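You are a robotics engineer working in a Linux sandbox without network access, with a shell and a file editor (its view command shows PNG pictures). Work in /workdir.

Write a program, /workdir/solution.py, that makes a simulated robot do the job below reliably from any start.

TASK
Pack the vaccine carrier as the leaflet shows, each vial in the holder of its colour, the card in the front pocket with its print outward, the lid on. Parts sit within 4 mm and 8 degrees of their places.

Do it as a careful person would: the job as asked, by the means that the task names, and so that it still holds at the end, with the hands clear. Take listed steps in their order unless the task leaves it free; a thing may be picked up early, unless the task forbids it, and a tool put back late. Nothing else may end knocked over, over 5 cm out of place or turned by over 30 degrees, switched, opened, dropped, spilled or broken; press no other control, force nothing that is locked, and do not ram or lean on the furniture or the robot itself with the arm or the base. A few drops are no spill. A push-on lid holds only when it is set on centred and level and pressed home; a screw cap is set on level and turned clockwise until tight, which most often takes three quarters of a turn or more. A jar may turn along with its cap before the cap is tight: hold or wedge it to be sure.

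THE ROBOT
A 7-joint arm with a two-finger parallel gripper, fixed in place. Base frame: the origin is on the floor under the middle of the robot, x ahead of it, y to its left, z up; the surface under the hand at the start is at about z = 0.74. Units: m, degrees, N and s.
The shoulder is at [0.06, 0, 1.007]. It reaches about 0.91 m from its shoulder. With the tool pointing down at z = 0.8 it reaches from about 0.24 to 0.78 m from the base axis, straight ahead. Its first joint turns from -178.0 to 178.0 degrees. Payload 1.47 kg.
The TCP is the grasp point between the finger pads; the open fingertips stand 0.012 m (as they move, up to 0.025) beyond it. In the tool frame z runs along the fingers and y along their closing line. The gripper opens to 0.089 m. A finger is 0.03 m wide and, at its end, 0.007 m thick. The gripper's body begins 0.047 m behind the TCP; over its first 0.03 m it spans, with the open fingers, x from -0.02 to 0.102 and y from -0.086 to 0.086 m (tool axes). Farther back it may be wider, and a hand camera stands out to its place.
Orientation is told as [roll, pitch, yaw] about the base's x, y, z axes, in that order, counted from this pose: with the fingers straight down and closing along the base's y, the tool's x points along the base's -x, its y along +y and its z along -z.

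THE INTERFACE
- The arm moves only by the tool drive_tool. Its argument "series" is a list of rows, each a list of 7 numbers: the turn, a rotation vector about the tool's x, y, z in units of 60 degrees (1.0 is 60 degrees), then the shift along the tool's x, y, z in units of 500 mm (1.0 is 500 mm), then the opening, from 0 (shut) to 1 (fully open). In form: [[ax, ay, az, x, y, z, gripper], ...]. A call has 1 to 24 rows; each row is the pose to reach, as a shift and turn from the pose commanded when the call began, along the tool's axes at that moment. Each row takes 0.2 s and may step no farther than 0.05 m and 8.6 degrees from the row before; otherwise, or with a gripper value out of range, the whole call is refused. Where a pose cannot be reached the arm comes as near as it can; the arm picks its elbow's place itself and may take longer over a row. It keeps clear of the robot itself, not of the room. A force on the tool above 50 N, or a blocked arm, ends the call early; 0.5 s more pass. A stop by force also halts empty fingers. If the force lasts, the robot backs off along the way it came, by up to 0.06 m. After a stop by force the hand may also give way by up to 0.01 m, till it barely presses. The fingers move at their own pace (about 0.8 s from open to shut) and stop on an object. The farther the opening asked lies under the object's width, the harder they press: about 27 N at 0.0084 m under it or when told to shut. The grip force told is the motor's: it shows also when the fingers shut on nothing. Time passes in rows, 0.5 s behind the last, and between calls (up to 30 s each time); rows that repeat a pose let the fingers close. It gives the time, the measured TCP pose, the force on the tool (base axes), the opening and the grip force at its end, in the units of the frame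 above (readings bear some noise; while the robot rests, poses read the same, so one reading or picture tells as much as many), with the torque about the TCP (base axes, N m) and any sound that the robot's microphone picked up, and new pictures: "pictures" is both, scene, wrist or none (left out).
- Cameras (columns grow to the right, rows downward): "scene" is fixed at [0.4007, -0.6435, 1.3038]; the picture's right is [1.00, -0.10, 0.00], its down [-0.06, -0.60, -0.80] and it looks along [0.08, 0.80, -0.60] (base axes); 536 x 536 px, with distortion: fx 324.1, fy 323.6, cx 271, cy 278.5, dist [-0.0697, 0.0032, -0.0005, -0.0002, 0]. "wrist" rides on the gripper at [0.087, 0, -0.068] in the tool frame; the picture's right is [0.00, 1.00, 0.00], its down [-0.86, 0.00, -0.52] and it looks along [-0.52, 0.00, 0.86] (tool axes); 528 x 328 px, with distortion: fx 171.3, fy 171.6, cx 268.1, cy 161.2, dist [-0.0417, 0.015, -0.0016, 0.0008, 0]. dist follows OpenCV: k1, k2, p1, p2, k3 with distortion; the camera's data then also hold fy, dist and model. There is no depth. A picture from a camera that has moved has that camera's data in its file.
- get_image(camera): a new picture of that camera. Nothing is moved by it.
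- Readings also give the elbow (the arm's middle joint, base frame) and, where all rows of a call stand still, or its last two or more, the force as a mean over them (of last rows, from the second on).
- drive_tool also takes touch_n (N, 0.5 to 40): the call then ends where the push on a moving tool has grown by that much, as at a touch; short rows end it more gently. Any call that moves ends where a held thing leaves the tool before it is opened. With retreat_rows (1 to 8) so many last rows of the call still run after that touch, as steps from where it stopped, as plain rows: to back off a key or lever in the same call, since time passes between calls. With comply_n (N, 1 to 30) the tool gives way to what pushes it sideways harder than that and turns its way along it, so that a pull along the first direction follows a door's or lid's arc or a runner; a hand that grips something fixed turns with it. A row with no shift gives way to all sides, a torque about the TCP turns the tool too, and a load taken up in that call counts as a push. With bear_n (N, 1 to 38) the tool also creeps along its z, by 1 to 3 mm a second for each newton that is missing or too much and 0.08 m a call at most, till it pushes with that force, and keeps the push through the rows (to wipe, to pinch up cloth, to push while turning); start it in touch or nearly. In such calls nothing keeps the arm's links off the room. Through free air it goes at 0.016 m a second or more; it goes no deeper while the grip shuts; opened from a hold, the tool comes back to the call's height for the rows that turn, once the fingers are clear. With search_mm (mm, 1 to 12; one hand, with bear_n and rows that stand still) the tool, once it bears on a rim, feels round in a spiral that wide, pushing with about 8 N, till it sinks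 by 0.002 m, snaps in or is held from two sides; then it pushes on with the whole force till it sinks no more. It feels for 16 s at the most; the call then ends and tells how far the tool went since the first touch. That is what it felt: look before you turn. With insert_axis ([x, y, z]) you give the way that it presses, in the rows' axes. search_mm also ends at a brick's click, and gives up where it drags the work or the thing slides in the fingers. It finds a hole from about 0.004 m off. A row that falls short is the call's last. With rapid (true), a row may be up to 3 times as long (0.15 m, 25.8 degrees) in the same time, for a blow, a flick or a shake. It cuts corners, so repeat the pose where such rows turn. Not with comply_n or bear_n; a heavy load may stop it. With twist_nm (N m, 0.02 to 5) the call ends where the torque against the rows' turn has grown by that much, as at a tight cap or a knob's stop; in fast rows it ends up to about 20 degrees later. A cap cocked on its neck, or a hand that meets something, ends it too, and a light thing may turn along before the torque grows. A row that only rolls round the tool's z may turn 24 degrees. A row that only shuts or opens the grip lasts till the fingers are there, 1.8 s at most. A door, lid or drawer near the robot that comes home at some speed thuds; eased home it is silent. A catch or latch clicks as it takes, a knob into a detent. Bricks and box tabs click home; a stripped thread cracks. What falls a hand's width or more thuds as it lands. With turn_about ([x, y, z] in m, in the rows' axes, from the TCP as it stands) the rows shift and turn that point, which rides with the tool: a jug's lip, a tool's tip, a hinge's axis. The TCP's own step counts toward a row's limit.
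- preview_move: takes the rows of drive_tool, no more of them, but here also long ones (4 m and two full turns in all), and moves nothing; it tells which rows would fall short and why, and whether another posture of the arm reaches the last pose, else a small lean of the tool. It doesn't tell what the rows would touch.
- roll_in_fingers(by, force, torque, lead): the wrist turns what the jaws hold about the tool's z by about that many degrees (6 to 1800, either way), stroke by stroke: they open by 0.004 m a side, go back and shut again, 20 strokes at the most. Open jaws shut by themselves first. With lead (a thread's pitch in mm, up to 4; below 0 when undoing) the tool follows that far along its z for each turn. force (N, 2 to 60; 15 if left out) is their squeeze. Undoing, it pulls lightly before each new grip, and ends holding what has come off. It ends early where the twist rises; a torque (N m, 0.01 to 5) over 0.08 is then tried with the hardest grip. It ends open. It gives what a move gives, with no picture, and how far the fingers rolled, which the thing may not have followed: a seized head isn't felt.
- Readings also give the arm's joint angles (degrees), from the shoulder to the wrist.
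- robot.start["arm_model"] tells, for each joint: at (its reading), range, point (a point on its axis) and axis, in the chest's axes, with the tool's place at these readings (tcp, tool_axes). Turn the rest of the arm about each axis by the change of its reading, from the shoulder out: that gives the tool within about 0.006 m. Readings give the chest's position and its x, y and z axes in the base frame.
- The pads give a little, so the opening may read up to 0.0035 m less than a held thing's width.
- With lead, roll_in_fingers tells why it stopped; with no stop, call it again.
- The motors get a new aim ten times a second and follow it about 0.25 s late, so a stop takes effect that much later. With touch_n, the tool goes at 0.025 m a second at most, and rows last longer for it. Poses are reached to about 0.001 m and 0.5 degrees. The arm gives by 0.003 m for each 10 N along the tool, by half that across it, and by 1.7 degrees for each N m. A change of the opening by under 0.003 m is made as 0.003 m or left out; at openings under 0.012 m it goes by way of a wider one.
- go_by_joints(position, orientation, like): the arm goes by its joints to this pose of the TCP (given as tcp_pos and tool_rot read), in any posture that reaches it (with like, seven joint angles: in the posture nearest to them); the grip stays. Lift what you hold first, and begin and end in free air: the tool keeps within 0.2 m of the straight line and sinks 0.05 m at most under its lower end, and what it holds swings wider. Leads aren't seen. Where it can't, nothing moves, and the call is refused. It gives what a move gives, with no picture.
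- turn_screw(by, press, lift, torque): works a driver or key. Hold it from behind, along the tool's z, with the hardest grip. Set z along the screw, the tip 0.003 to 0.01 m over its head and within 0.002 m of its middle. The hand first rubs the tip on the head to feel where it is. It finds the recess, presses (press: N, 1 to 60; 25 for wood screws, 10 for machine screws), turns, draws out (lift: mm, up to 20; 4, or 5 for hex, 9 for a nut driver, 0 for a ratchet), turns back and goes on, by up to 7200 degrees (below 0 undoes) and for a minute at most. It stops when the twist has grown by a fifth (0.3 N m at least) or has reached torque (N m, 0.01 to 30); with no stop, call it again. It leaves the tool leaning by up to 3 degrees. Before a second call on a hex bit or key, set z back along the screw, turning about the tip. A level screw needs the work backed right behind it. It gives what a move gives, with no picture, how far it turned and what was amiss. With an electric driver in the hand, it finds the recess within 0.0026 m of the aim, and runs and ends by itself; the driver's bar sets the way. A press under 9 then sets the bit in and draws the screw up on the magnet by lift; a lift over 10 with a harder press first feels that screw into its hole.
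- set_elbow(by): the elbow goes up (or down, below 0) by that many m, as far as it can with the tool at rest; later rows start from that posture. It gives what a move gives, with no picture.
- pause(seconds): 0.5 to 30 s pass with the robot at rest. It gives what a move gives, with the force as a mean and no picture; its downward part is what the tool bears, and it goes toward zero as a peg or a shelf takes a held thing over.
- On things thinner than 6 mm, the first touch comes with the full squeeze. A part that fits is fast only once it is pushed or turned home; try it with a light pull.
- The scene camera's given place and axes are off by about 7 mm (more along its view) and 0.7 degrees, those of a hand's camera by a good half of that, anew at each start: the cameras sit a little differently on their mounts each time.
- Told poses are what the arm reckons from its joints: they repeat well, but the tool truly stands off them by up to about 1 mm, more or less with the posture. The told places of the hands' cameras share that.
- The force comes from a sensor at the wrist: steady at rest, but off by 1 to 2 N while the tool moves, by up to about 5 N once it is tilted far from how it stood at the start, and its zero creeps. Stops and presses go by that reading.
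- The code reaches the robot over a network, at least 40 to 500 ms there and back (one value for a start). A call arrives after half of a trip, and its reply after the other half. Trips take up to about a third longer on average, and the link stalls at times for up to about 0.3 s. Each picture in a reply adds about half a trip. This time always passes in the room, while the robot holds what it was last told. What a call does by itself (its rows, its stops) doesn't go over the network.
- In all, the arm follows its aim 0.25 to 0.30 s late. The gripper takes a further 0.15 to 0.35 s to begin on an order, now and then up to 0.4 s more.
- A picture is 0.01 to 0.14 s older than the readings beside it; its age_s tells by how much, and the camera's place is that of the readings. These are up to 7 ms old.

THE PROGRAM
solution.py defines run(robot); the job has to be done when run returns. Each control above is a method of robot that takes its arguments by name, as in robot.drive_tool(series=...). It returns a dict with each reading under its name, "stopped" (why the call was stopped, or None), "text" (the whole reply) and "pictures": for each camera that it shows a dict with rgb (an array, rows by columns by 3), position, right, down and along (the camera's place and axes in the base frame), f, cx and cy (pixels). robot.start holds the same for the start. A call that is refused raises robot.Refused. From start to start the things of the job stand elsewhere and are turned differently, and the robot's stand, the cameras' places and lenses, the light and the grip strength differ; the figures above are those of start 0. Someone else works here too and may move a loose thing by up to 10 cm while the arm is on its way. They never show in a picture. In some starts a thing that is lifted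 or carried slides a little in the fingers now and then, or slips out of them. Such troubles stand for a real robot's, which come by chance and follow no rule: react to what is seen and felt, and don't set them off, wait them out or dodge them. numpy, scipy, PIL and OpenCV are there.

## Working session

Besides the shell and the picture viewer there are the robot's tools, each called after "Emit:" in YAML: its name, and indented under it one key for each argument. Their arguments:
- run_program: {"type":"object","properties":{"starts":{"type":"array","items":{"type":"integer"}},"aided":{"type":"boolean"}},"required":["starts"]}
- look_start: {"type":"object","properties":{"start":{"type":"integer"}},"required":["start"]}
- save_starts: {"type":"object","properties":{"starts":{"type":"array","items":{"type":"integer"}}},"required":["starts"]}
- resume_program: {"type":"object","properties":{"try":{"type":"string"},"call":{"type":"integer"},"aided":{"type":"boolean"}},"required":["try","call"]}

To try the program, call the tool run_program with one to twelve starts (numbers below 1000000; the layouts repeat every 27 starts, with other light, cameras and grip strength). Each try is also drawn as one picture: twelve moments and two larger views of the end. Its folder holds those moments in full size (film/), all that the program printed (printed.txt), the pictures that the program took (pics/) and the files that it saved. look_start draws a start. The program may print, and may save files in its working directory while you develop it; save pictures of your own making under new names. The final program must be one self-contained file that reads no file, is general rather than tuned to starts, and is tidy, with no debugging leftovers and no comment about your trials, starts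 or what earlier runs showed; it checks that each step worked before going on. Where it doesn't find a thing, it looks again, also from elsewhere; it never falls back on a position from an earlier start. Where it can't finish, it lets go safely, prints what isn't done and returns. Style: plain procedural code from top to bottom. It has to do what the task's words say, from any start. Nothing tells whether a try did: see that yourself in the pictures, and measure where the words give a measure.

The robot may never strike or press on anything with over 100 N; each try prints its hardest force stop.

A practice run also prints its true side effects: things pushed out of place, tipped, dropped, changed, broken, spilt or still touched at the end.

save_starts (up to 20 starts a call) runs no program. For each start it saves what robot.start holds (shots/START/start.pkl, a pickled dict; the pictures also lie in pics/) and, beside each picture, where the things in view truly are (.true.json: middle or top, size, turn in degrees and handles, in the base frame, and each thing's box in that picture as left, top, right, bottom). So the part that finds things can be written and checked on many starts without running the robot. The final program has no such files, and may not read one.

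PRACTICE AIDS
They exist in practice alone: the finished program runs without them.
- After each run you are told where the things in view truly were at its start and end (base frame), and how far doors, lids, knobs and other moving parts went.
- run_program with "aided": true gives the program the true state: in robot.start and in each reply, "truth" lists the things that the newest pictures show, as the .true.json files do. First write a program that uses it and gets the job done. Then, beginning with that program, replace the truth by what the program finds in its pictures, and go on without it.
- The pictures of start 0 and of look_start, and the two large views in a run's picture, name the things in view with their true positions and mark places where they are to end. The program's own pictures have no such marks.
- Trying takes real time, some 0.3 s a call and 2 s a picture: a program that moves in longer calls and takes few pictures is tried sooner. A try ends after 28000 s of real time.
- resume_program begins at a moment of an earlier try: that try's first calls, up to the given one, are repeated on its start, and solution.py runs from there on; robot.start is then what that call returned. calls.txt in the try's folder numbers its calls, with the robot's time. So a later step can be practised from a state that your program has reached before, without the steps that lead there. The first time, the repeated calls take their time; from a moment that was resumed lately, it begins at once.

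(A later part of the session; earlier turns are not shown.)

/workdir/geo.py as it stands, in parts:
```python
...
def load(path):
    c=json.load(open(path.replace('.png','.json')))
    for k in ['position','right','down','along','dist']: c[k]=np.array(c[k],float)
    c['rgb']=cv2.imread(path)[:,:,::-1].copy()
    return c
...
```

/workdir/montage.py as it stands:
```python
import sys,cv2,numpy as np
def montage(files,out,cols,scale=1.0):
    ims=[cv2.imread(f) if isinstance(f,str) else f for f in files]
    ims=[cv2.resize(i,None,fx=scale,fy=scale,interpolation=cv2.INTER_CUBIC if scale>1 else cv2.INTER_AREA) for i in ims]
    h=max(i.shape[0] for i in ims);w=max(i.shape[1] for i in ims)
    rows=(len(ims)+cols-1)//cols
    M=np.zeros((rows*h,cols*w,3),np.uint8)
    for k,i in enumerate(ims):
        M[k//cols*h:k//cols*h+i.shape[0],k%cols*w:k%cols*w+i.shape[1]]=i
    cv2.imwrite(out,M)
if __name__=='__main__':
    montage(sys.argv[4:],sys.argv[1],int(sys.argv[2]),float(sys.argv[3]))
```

```bash
cd /workdir; grep -E "^\[" runs/005_start2/printed.txt; python3 - <<'E'
from geo import *
from montage import montage
import glob
fs=sorted(glob.glob('runs/005_start2/pics/*wrist.png'))
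print(fs)
montage([cv2.imread(fs[i])[::-1,::-1].copy() for i in (1,2,3,11)],'v/a.png',2,1.7)
E
```

```text
[0.8762, 0.2468, 1.0058] [0.2, -50.0, -0.2] [-0.5, 0.3, -0.6]
[0.8751, 0.2993, 1.0047] [0.1, -49.9, -0.1] [-0.3, 0.4, -0.9]
[0.8747, 0.3013, 1.0051] [0.2, -50.1, -0.2] [-0.4, 0.0, -0.8]
[0.8738, 0.3031, 1.0039] [0.2, -50.1, -0.2] [-0.2, 0.2, -0.9]
[0.8339, 0.3031, 0.9347] [0.2, -50.0, -0.2] [-0.4, 0.4, -0.9]
[0.8341, 0.1979, 0.9335] [0.2, -50.0, -0.2] [-0.3, 0.2, -0.7]
[0.8339, 0.0949, 0.935] [0.2, -50.0, -0.2] [-0.5, 0.3, -0.6]
[0.8339, -0.0107, 0.9344] [0.2, -50.0, -0.2] [-0.5, 0.1, -0.7]
[0.7994, 0.0923, 0.8735] [-0.2, -35.4, -0.1] [-0.4, -0.7, -0.4]
[0.7997, 0.1963, 0.8736] [0.0, -35.3, 0.0] [-0.4, 0.2, -0.4]
[0.7995, 0.3016, 0.8739] [0.0, -35.1, 0.0] [-0.2, 0.1, -0.2]
['runs/005_start2/pics/000_wrist.png', 'runs/005_start2/pics/002_wrist.png', 'runs/005_start2/pics/003_wrist.png', 'runs/005_start2/pics/005_wrist.png', 'runs/005_start2/pics/006_wrist.png', 'runs/005_start2/pics/007_wrist.png', 'runs/005_start2/pics/008_wrist.png', 'runs/005_start2/pics/010_wrist.png', 'runs/005_start2/pics/011_wrist.png', 'runs/005_start2/pics/012_wrist.png', 'runs/005_start2/pics/014_wrist.png', 'runs/005_start2/pics/015_wrist.png']
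```

View /workdir/v/a.png

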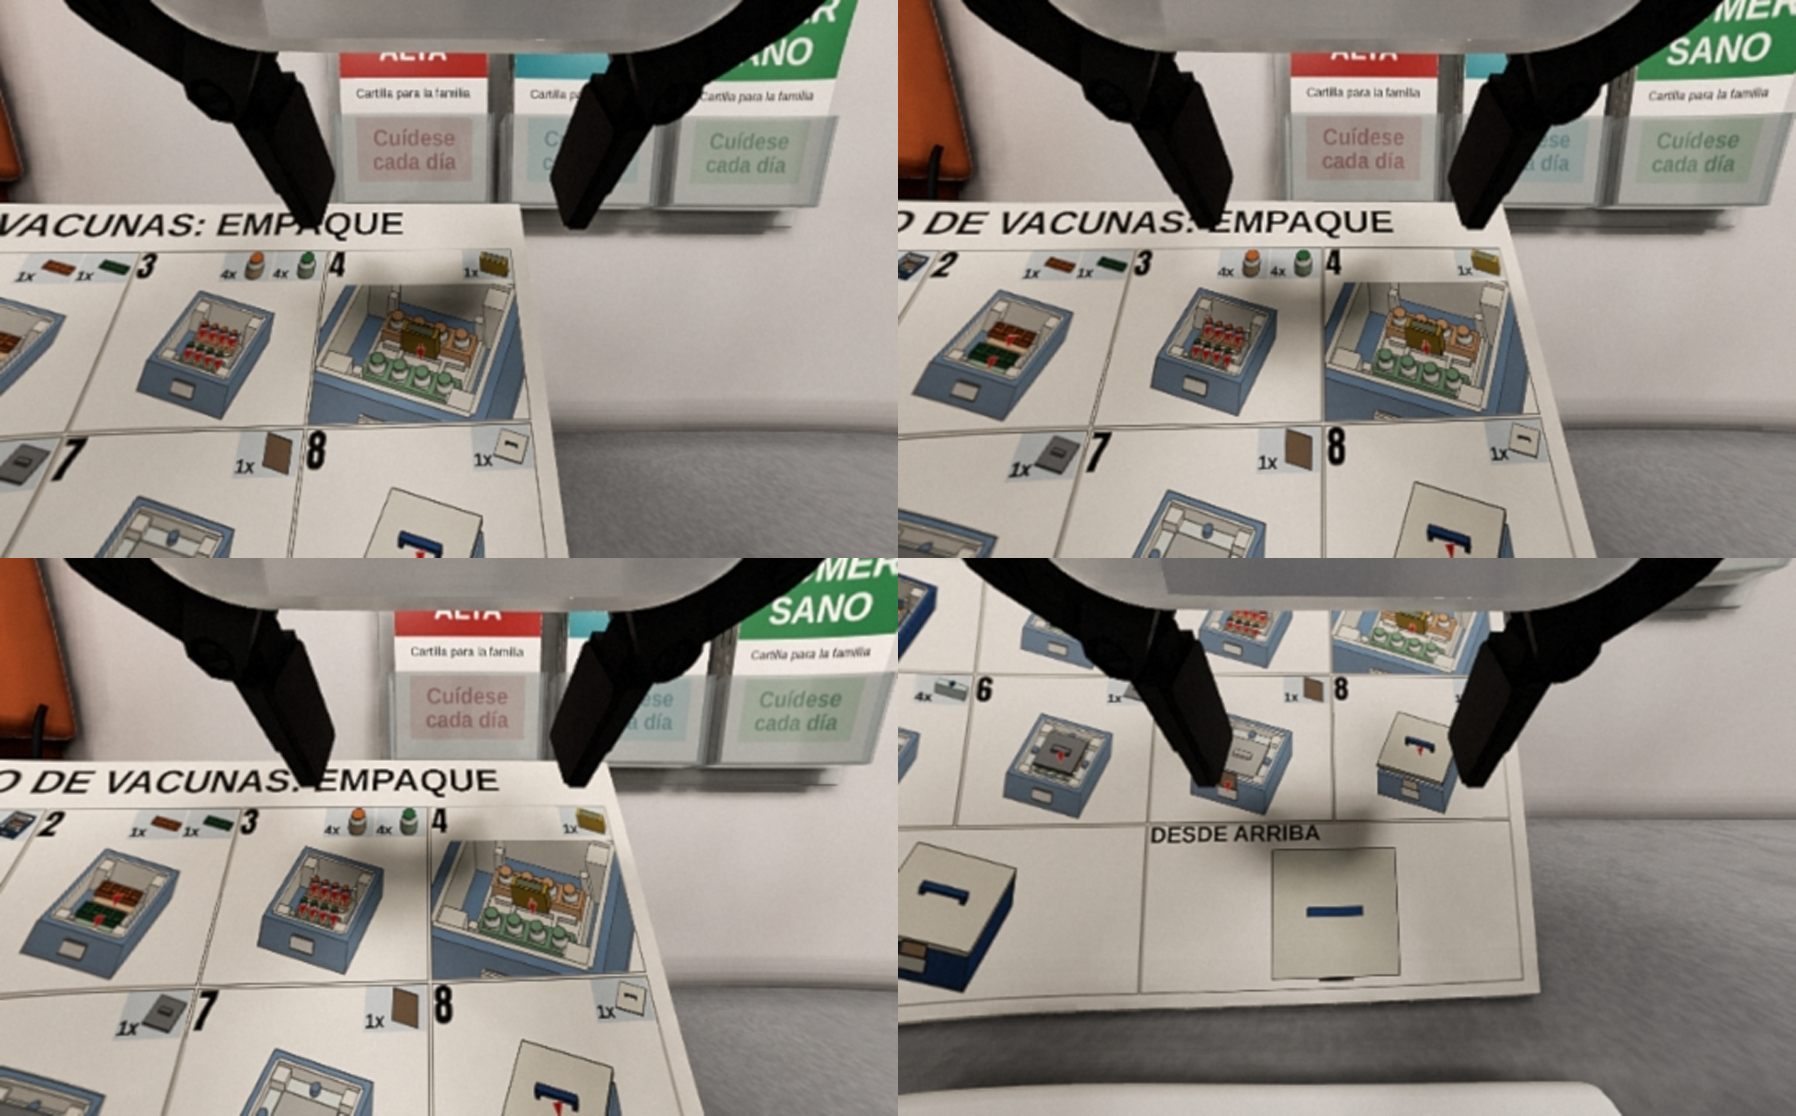

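```bash
cd /workdir; cat > base.py <<'E'
import numpy as np, cv2, pickle
from scipy.spatial.transform import Rotation as Rot
R0=np.diag([-1.,1.,-1.])
S={'log':[]}
def rz(a): return Rot.from_euler('z',a,degrees=True).as_matrix()
def ori(yaw=0,pitch=0,roll=0):
    return Rot.from_euler('xyz',[roll,pitch,yaw],degrees=True).as_matrix()@R0
def meas(r):
    return np.array(r['tcp_pos'],float), Rot.from_euler('xyz',r['tool_rot'],degrees=True).as_matrix()@R0
def init(robot):
    S['robot']=robot; S['r']=robot.start; S['g']=1.0
def move(p=None,R=None,g=None,step=0.045,hold=0,**kw):
    robot=S['robot']
    p0,R0_=meas(S['r'])
    p=p0 if p is None else np.array(p,float); R=R0_ if R is None else R; g=S['g'] if g is None else g
    for it in range(3):
        p0,Rc=meas(S['r'])
        dp=Rc.T@(p-p0); rv=Rot.from_matrix(Rc.T@R).as_rotvec(degrees=True)
        n=int(max(1,np.ceil(np.linalg.norm(dp)/step),np.ceil(np.linalg.norm(rv)/8.)))
        m=min(n,24-hold)
        rows=[list(rv*k/n/60)+list(dp*k/n/0.5)+[g] for k in range(1,m+1)]
        rows+= [rows[-1]]*hold
        k2=dict(kw)
        if m<n: k2.pop('pictures',None)
        r=robot.drive_tool(series=[[float(x) for x in row] for row in rows],**k2)
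        S['r']=r;S['g']=g
        if r['stopped']:
            print('stopped',r['stopped'],r['tcp_pos'],r['contact_force']); return r
        if m==n:
            pm,Rm=meas(r)
            if np.linalg.norm(pm-p)>0.004: print('short',p,pm,r['text'].split('tcp_pos')[0])
            return r
def snap(tag,cam='wrist'):
    r=S['robot'].get_image(camera=cam)
    c=r['pictures'][cam]; 
    S['log'].append((tag,c,{k:v for k,v in S['r'].items() if k not in('pictures',)}))
    print(tag,S['r']['tcp_pos'],S['r']['tool_rot'],S['r']['width'],S['r']['joint angles'])
    return r
def look(tag,target,dist,yaw,pitch,off=0):
    R=ori(yaw,pitch)
    d=R@np.array([-np.sin(np.radians(31.2-off)),0,np.cos(np.radians(31.2-off))])
    p=np.array(target)-d*dist-R@np.array([0.087,0,-0.068])
    move(p,R,hold=1); snap(tag)
def save():
    pickle.dump(S['log'],open('log.pkl','wb'))
E
cat base.py > solution.py; cat >> solution.py <<'E'
def run(robot):
    init(robot)
    n=np.array([-0.87,0,0.5]);up=np.array([0.5,0,0.87]);o=np.array([0.785,0,0.745])
    r=move([0.62,0.38,1.1],ori(20,-45))
    for h,y in [(0.24,0.42),(0.17,0.47),(0.13,0.52),(0.15,0.32)]:
        move(o+up*h+n*0.07+[0,y,0],ori(25 if y>0.4 else 10,-55),hold=1); snap('leaf')
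    move([0.55,0.2,1.1],ori(-20,0))
    C=[0.527,0.049,0.85]
    for yaw,pitch,dist,off in [(-20,0,.3,12),(-45,20,.25,12),(-90,0,.3,12),(-90,20,.2,12),(-135,20,.25,12),(-180,0,.3,12),(-180,20,.2,15),(-180,-15,.3,10),(-225,20,.25,12),(-270,20,.2,12),(-270,0,.3,12),(-315,0,.3,12)]:
        look('carrier',C,dist,yaw,pitch,off)
    move([0.5,0.049,1.05],ori(-270,0))
    look('pocket',[0.385,0.049,0.87],.16,-270,10,20)
    move([0.5,0.049,1.05],ori(-180,0))
    look('pocket',[0.39,0.049,0.87],.16,-180,20,15)
    look('pocket',[0.39,0.049,0.86],.15,-90,10,20)
    move([0.33,0.049,0.98],ori(-30,0))
    look('pocket',[0.396,0.049,0.83],.17,-30,-10,10)
    look('pocket',[0.396,0.049,0.83],.17,-5,-10,10)
    move([0.35,0.049,1.0],ori(-30,0))
    move([0.5,-0.185,1.0],ori(-90,0))
    for yaw,pitch,dist,off in [(-90,10,.22,15),(-135,0,.22,15),(-180,10,.2,15),(-270,0,.22,15)]:
        look('packs',[0.51,-0.185,0.84],dist,yaw,pitch,off)
    for yaw,pitch,dist,off in [(-330,0,.22,15),(-270,0,.22,15),(-180,0,.22,15),(-110,10,.24,15)]:
        look('card',[0.42,-0.35,0.79],dist,yaw,pitch,off)
    for yaw,pitch,dist,off in [(-110,10,.2,15),(-180,0,.17,15),(-270,0,.17,15),(-330,0,.2,15)]:
        look('pad',[0.56,-0.36,0.76],dist,yaw,pitch,off)
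    move([0.5,-0.185,1.0],ori(-270,0))
    move([0.5,0.35,1.0],ori(-270,0))
    for yaw,pitch,dist,off in [(-270,0,.22,15),(-180,0,.17,15),(-90,10,.24,15),(-10,10,.17,15)]:
        look('vials',[0.42,0.39,0.77],dist,yaw,pitch,off)
    for yaw,pitch,dist,off in [(-10,0,.25,15),(-90,10,.27,15),(-180,0,.22,15),(-270,0,.25,15)]:
        look('lid',[0.62,0.35,0.77],dist,yaw,pitch,off)
    save()
E
```

```text
(no output)
```

Emit:
run_program:
  starts: [2]

```text
start 2: the program ran to its end; ended at 50 s after 91 calls; force stops 0; side effects: none; picture: runs/006_start2/film.png
truly, at the start (base frame, m): vaccine carrier middle [0.524, 0.049, 0.814], turned -87.0 degrees; coolant pack middle [0.422, -0.185, 0.799], turned -90.0 degrees; coolant pack middle [0.484, -0.185, 0.799], turned -90.0 degrees; coolant pack middle [0.546, -0.185, 0.799], turned -90.0 degrees; coolant pack middle [0.608, -0.185, 0.799], turned -90.0 degrees; green vial holder middle [0.444, 0.436, 0.758], turned -92.0 degrees; green-capped vial middle [0.39, 0.49, 0.767], turned -122.0 degrees; green-capped vial middle [0.387, 0.379, 0.767], turned -97.0 degrees; green-capped vial middle [0.386, 0.342, 0.767], turned -72.0 degrees; green-capped vial middle [0.384, 0.268, 0.767], turned -47.0 degrees; orange vial holder middle [0.439, 0.281, 0.758], turned -92.0 degrees; orange-capped vial middle [0.389, 0.453, 0.767], turned -122.0 degrees; orange-capped vial middle [0.388, 0.416, 0.767], turned -97.0 degrees; orange-capped vial middle [0.385, 0.305, 0.767], turned -72.0 degrees; orange-capped vial middle [0.383, 0.231, 0.767], turned -47.0 degrees; carrier thermometer middle [0.412, -0.3, 0.769], turned 35.0 degrees
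truly, at the end (base frame, m): vaccine carrier middle [0.524, 0.049, 0.814], turned -87.0 degrees; coolant pack middle [0.422, -0.185, 0.799], turned -90.0 degrees; coolant pack middle [0.484, -0.185, 0.799], turned -90.0 degrees; coolant pack middle [0.546, -0.185, 0.799], turned -90.0 degrees; coolant pack middle [0.608, -0.185, 0.799], turned -90.0 degrees; green vial holder middle [0.444, 0.436, 0.758], turned -92.0 degrees; green-capped vial middle [0.39, 0.49, 0.767], turned -122.0 degrees; green-capped vial middle [0.387, 0.379, 0.767], turned -97.0 degrees; green-capped vial middle [0.386, 0.342, 0.767], turned -72.0 degrees; green-capped vial middle [0.384, 0.268, 0.767], turned -47.0 degrees; orange vial holder middle [0.439, 0.281, 0.758], turned -92.0 degrees; orange-capped vial middle [0.389, 0.453, 0.767], turned -122.0 degrees; orange-capped vial middle [0.388, 0.416, 0.767], turned -97.0 degrees; orange-capped vial middle [0.385, 0.305, 0.767], turned -72.0 degrees; orange-capped vial middle [0.383, 0.231, 0.767], turned -47.0 degrees; carrier thermometer middle [0.412, -0.3, 0.769], turned 35.0 degrees
11.2, -3.8, -2.6, 40.2, -163.0]
short [ 0.40360001 -0.39505859  0.94652191] [0.7963 0.4614 0.9071] time_s: 37.5

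card [0.7963, 0.4614, 0.9071] [-1.1, -50.7, 23.6] 0.089 [32.9, 94.1, -11.2, -3.5, -2.6, 40.0, -163.1]
short [ 0.5421225  -0.40911804  0.87675587] [0.7966 0.4598 0.9069] time_s: 38.4

pad [0.7966, 0.4598, 0.9069] [-0.5, -50.5, 23.1] 0.089 [32.7, 94.1, -10.8, -3.6, -2.2, 40.3, -163.4]
short [ 0.52042849 -0.36        0.85524993] [0.7966 0.4599 0.907 ] time_s: 39.3

pad [0.7966, 0.4599, 0.907] [-0.5, -50.5, 23.2] 0.089 [32.7, 94.1, -10.8, -3.6, -2.2, 40.3, -163.4]
short [ 0.56       -0.32042849  0.85524993] [0.7971 0.4589 0.9069] time_s: 40.2

pad [0.7971, 0.4589, 0.9069] [-0.9, -50.1, 23.5] 0.089 [32.7, 93.8, -10.8, -3.4, -2.2, 40.7, -163.7]
short [ 0.58702153 -0.34439911  0.88405874] [0.7978 0.4582 0.9071] time_s: 41.0

pad [0.7978, 0.4582, 0.9071] [-0.9, -50.0, 23.5] 0.089 [32.7, 93.6, -10.7, -3.0, -2.2, 40.6, -163.8]
short [ 0.5   -0.185  1.   ] [0.7974 0.4571 0.9073] time_s: 41.9

short [0.5  0.35 1.  ] [0.7973 0.4572 0.9073] time_s: 42.7

short [0.42       0.41562196 0.91326461] [0.7965 0.458  0.9071] time_s: 43.5

vials [0.7965, 0.458, 0.9071] [-1.4, -49.6, 24.3] 0.089 [32.7, 93.7, -10.5, -3.6, -2.0, 41.3, -164.7]
short [0.38042849 0.39       0.86524993] [0.7965 0.458  0.9072] time_s: 44.4

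vials [0.7965, 0.458, 0.9072] [-1.8, -49.2, 25.1] 0.089 [32.7, 93.3, -10.2, -3.0, -1.7, 41.5, -165.7]
short [0.42       0.34204965 0.92652191] [0.7954 0.4586 0.9069] time_s: 45.3

vials [0.7954, 0.4586, 0.9069] [-1.8, -49.2, 25.2] 0.089 [32.7, 93.5, -10.3, -3.3, -1.8, 41.7, -165.6]
short [0.47466698 0.38036074 0.85693135] [0.795  0.4575 0.9068] time_s: 46.1

vials [0.795, 0.4575, 0.9068] [-1.1, -48.9, 24.2] 0.089 [32.7, 93.5, -10.3, -3.6, -1.8, 42.2, -165.0]
short [0.63699012 0.34700418 0.94207342] [0.7932 0.4572 0.9077] time_s: 47.0

lid [0.7932, 0.4572, 0.9077] [-1.1, -48.0, 23.7] 0.089 [32.9, 93.0, -10.4, -3.4, -1.9, 43.6, -164.4]
short [0.62       0.30528963 0.95634644] [0.7923 0.456  0.9085] time_s: 47.9

lid [0.7923, 0.456, 0.9085] [0.1, -47.4, 21.7] 0.089 [32.9, 92.8, -10.4, -3.5, -1.9, 44.5, -163.2]
short [0.59437804 0.35       0.91326461] [0.7923 0.456  0.9082] time_s: 48.8

lid [0.7923, 0.456, 0.9082] [-1.0, -47.3, 23.0] 0.089 [32.9, 92.6, -10.4, -3.2, -1.9, 44.6, -164.0]
short [0.62       0.36725222 0.94207342] [0.791  0.4555 0.9082] time_s: 49.7

lid [0.791, 0.4555, 0.9082] [-1.3, -46.8, 24.3] 0.089 [32.8, 92.8, -9.9, -3.9, -1.4, 45.2, -165.7]
```

```bash
cd /workdir; head -20 runs/006_start2/printed.txt | cut -c1-400; ls runs/006_start2 . ;python3 - <<'E'
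from montage import montage
import glob,cv2
fs=sorted(glob.glob('runs/006_start2/pics/*wrist.png'))
montage([cv2.imread(fs[i])[::-1,::-1].copy() for i in (1,2,3)],'v/a.png',2,1.6)
E
```

```text
leaf [0.8436, 0.4206, 0.9895] [0.4, -54.9, 24.8] 0.089 [25.6, 70.2, 9.4, 30.5, -19.1, 25.1, -167.6]
leaf [0.8102, 0.4706, 0.9277] [-0.4, -55.3, 25.3] 0.089 [31.4, 70.1, 1.2, 40.1, -23.9, 15.9, -154.1]
short [0.7891 0.52   0.8931] [0.7917 0.5097 0.9011] time_s: 7.6

leaf [0.7917, 0.5097, 0.9011] [-0.3, -55.0, 25.2] 0.089 [37.4, 83.9, -10.2, 19.1, -8.7, 23.8, -157.4]
short [0.7991 0.32   0.9105] [0.792  0.4782 0.9009] time_s: 9.3

leaf [0.792, 0.4782, 0.9009] [0.3, -54.8, 22.2] 0.089 [33.7, 96.0, -13.1, -3.6, -4.3, 34.5, -158.4]
short [0.55 0.2  1.1 ] [0.792  0.4781 0.901 ] time_s: 10.2

short [0.51604319 0.05298795 1.06531291] [0.7932 0.4775 0.9025] time_s: 11.0

carrier [0.7932, 0.4775, 0.9025] [0.3, -54.8, 22.2] 0.089 [33.7, 95.8, -13.0, -3.3, -4.2, 34.5, -158.5]
short [0.57083103 0.00516897 1.00632078] [0.7926 0.4766 0.9021] time_s: 11.9

carrier [0.7926, 0.4766, 0.9021] [1.0, -54.5, 21.1] 0.089 [33.7, 95.9, -13.1, -3.7, -4.3, 35.1, -157.9]
short [0.527      0.06065999 1.06531291] [0.7934 0.476  0.9033] time_s: 12.8

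carrier [0.7934, 0.476, 0.9033] [1.0, -54.5, 21.1] 0.089 [33.6, 95.7, -13.0, -3.4, -4.2, 35.0, -158.0]
short [ 0.527      -0.01228832  0.95632565] [0.7928 0.4755 0.9023] time_s: 14.4
.:
base.py
geo.py
montage.py
pics
runs
shots
solution.py
start0
v

runs/006_start2:
calls.txt
film
film.png
log.pkl
pics
printed.txt
solution.py
```

View /workdir/v/a.png

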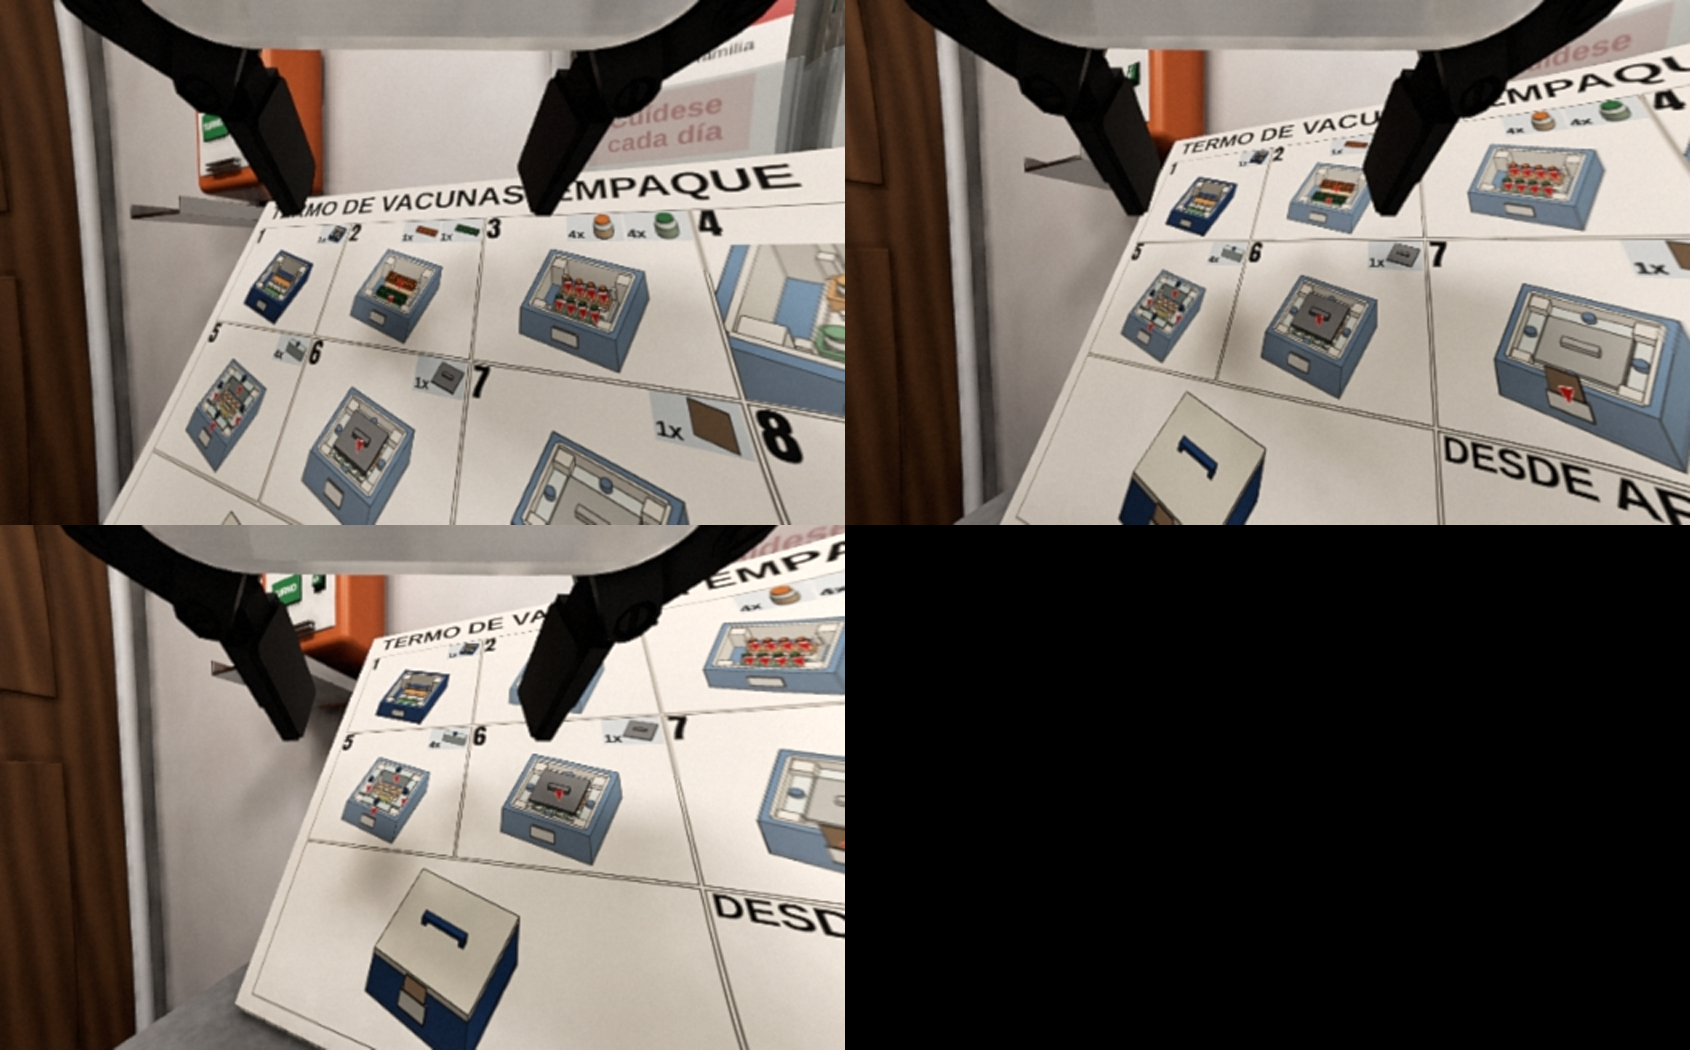

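```bash
cd /workdir; python3 - <<'E'
s=open('solution.py').read()
a=s.index("    n=np.array([-0.87"); b=s.index("    move([0.55,0.2,1.1]")
s=s[:a]+s[b:]
open('solution.py','w').write(s)
E
```

```text
(no output)
```

Emit:
run_program:
  starts: [2]

```text
start 2: the program ran to its end; ended at 107 s after 82 calls; force stops 0; side effects: none; picture: runs/007_start2/film.png
truly, at the start (base frame, m): vaccine carrier middle [0.524, 0.049, 0.814], turned -87.0 degrees; coolant pack middle [0.422, -0.185, 0.799], turned -90.0 degrees; coolant pack middle [0.484, -0.185, 0.799], turned -90.0 degrees; coolant pack middle [0.546, -0.185, 0.799], turned -90.0 degrees; coolant pack middle [0.608, -0.185, 0.799], turned -90.0 degrees; green vial holder middle [0.444, 0.436, 0.758], turned -92.0 degrees; green-capped vial middle [0.39, 0.49, 0.767], turned -122.0 degrees; green-capped vial middle [0.387, 0.379, 0.767], turned -97.0 degrees; green-capped vial middle [0.386, 0.342, 0.767], turned -72.0 degrees; green-capped vial middle [0.384, 0.268, 0.767], turned -47.0 degrees; orange vial holder middle [0.439, 0.281, 0.758], turned -92.0 degrees; orange-capped vial middle [0.389, 0.453, 0.767], turned -122.0 degrees; orange-capped vial middle [0.388, 0.416, 0.767], turned -97.0 degrees; orange-capped vial middle [0.385, 0.305, 0.767], turned -72.0 degrees; orange-capped vial middle [0.383, 0.231, 0.767], turned -47.0 degrees; carrier thermometer middle [0.412, -0.3, 0.769], turned 35.0 degrees
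truly, at the end (base frame, m): vaccine carrier middle [0.524, 0.049, 0.814], turned -87.0 degrees; coolant pack middle [0.546, -0.185, 0.799], turned -90.0 degrees; coolant pack middle [0.608, -0.185, 0.799], turned -90.0 degrees; green vial holder middle [0.444, 0.436, 0.758], turned -92.0 degrees; green-capped vial middle [0.39, 0.49, 0.767], turned -122.0 degrees; green-capped vial middle [0.387, 0.379, 0.767], turned -97.0 degrees; green-capped vial middle [0.386, 0.342, 0.767], turned -72.0 degrees; green-capped vial middle [0.384, 0.268, 0.767], turned -47.0 degrees; orange vial holder middle [0.439, 0.281, 0.758], turned -92.0 degrees; orange-capped vial middle [0.389, 0.453, 0.767], turned -122.0 degrees; orange-capped vial middle [0.388, 0.416, 0.767], turned -97.0 degrees; orange-capped vial middle [0.385, 0.305, 0.767], turned -72.0 degrees; orange-capped vial middle [0.383, 0.231, 0.767], turned -47.0 degrees; record card middle [0.415, -0.365, 0.799], turned -90.0 degrees; carrier lid middle [0.62, 0.34, 0.773], turned -90.0 degrees; vial tray middle [0.415, 0.359, 0.746], turned -92.0 degrees
73] [0.0, 10.0, 90.0] 0.089 [16.7, -19.7, 8.4, 139.5, -6.9, 64.4, 117.8]
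pocket [0.3206, 0.0499, 0.9352] [0.0, 20.0, 179.8] 0.089 [18.1, -62.9, -4.2, 172.8, -11.6, 51.2, 21.5]
pocket [0.3909, -0.0212, 0.9277] [0.2, 10.0, -90.1] 0.089 [48.0, -39.7, -52.7, 145.9, -23.4, 62.1, -76.0]
pocket [0.4041, 0.0443, 0.9237] [-0.1, -9.9, -29.9] 0.089 [63.9, -40.5, -48.5, 149.2, -43.3, 61.3, -106.6]
pocket [0.4054, 0.0482, 0.9231] [-0.1, -9.9, -4.9] 0.089 [66.9, -46.3, -52.7, 150.1, -46.8, 61.1, -129.9]
packs [0.5098, -0.2358, 0.9766] [-0.1, 10.1, -90.0] 0.089 [86.2, -31.1, -103.2, 100.5, -21.2, 76.3, -102.4]
packs [0.4922, -0.2036, 0.9836] [0.1, 0.2, -134.9] 0.089 [73.5, -6.6, -96.1, 113.1, -7.1, 66.2, -64.9]
packs [0.4574, -0.1856, 0.9571] [0.0, 9.9, 179.9] 0.089 [82.5, 27.8, -116.3, 131.2, 36.4, 58.4, -53.4]
packs [0.5105, -0.1597, 0.9829] [-0.1, 0.0, 89.9] 0.089 [58.1, 44.9, -99.4, 110.0, 44.7, 82.3, 37.4]
card [0.4423, -0.3374, 0.9331] [0.3, 0.1, 30.1] 0.089 [27.2, 53.3, -92.3, 106.7, 53.9, 82.1, 72.3]
card [0.42, -0.3234, 0.933] [-0.4, 0.1, 89.9] 0.089 [34.2, 40.7, -91.1, 114.6, 43.5, 72.1, 16.8]
card [0.3943, -0.35, 0.9345] [0.3, -0.2, 180.0] 0.089 [27.2, 20.0, -79.7, 116.3, 22.2, 61.8, -62.7]
card [0.4039, -0.3956, 0.9463] [-0.1, 10.2, -110.0] 0.089 [-6.8, 24.4, -54.6, 98.8, 28.4, 75.7, -139.4]
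pad [0.5425, -0.4086, 0.8756] [-0.2, 9.8, -110.0] 0.089 [-16.6, 48.1, -43.0, 72.4, 39.9, 78.1, -131.9]
pad [0.5202, -0.3601, 0.8558] [0.0, 0.3, 179.8] 0.089 [8.2, 46.0, -60.9, 95.1, 43.9, 65.6, -64.4]
pad [0.5597, -0.3202, 0.8556] [0.1, 0.2, 90.3] 0.089 [16.9, 56.4, -71.3, 91.2, 55.1, 73.7, 26.2]
pad [0.587, -0.3453, 0.8842] [0.1, 0.1, 29.8] 0.089 [9.8, 63.1, -76.3, 76.9, 60.5, 84.2, 87.9]
vials [0.4199, 0.4158, 0.9125] [-0.3, 0.0, 90.0] 0.089 [109.1, 69.3, -95.8, 97.9, 68.6, 92.3, 99.7]
vials [0.3808, 0.3903, 0.8656] [0.0, -0.2, 179.9] 0.089 [103.3, 24.0, -57.2, 116.3, 25.5, 53.2, 32.6]
vials [0.4198, 0.3418, 0.9268] [0.1, 10.1, -89.9] 0.089 [89.3, 4.6, -49.3, 122.1, 14.8, 49.1, -59.0]
vials [0.475, 0.3806, 0.8566] [0.1, 9.9, -9.8] 0.089 [66.1, 33.2, -32.7, 94.4, 26.8, 66.5, -146.4]
lid [0.6369, 0.3463, 0.9418] [-0.1, 0.0, -10.1] 0.089 [47.0, 49.5, -32.5, 53.7, 24.3, 82.5, -148.9]
lid [0.6201, 0.3058, 0.9559] [-0.1, 10.3, -90.0] 0.089 [56.9, 38.8, -46.9, 76.8, 38.7, 74.7, -82.8]
lid [0.5947, 0.35, 0.9133] [0.4, -0.1, 180.0] 0.089 [68.7, 51.9, -60.2, 71.9, 43.6, 79.8, 11.8]
lid [0.6196, 0.3665, 0.9429] [-0.2, -0.1, 89.7] 0.089 [62.1, 60.1, -67.7, 54.5, 53.5, 91.0, 103.4]
```

```bash
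cd /workdir; cat > show.py <<'E'
import sys,pickle,cv2,numpy as np
from montage import montage
def sheet(L,idx,out,cols=3,scale=1.0,crop=None):
    ims=[]
    for i in idx:
        im=L[i][1]['rgb'][:,:,::-1].copy()
        if crop: im=im[crop[1]:crop[3],crop[0]:crop[2]].copy()
        cv2.putText(im,f'{i} {L[i][0]}',(3,14),0,0.5,(0,255,255),1); ims.append(im)
    montage(ims,out,cols,scale)
if __name__=='__main__':
    L=pickle.load(open(sys.argv[1],'rb'))
    sheet(L,eval(sys.argv[2]),'v/a.png',int(sys.argv[3]),float(sys.argv[4]))
E
python3 show.py runs/007_start2/log.pkl "range(0,18)" 3 1; cp v/a.png v/b.png;  python3 show.py runs/007_start2/log.pkl "range(18,37)" 4 0.9
```

```text
(no output)
```

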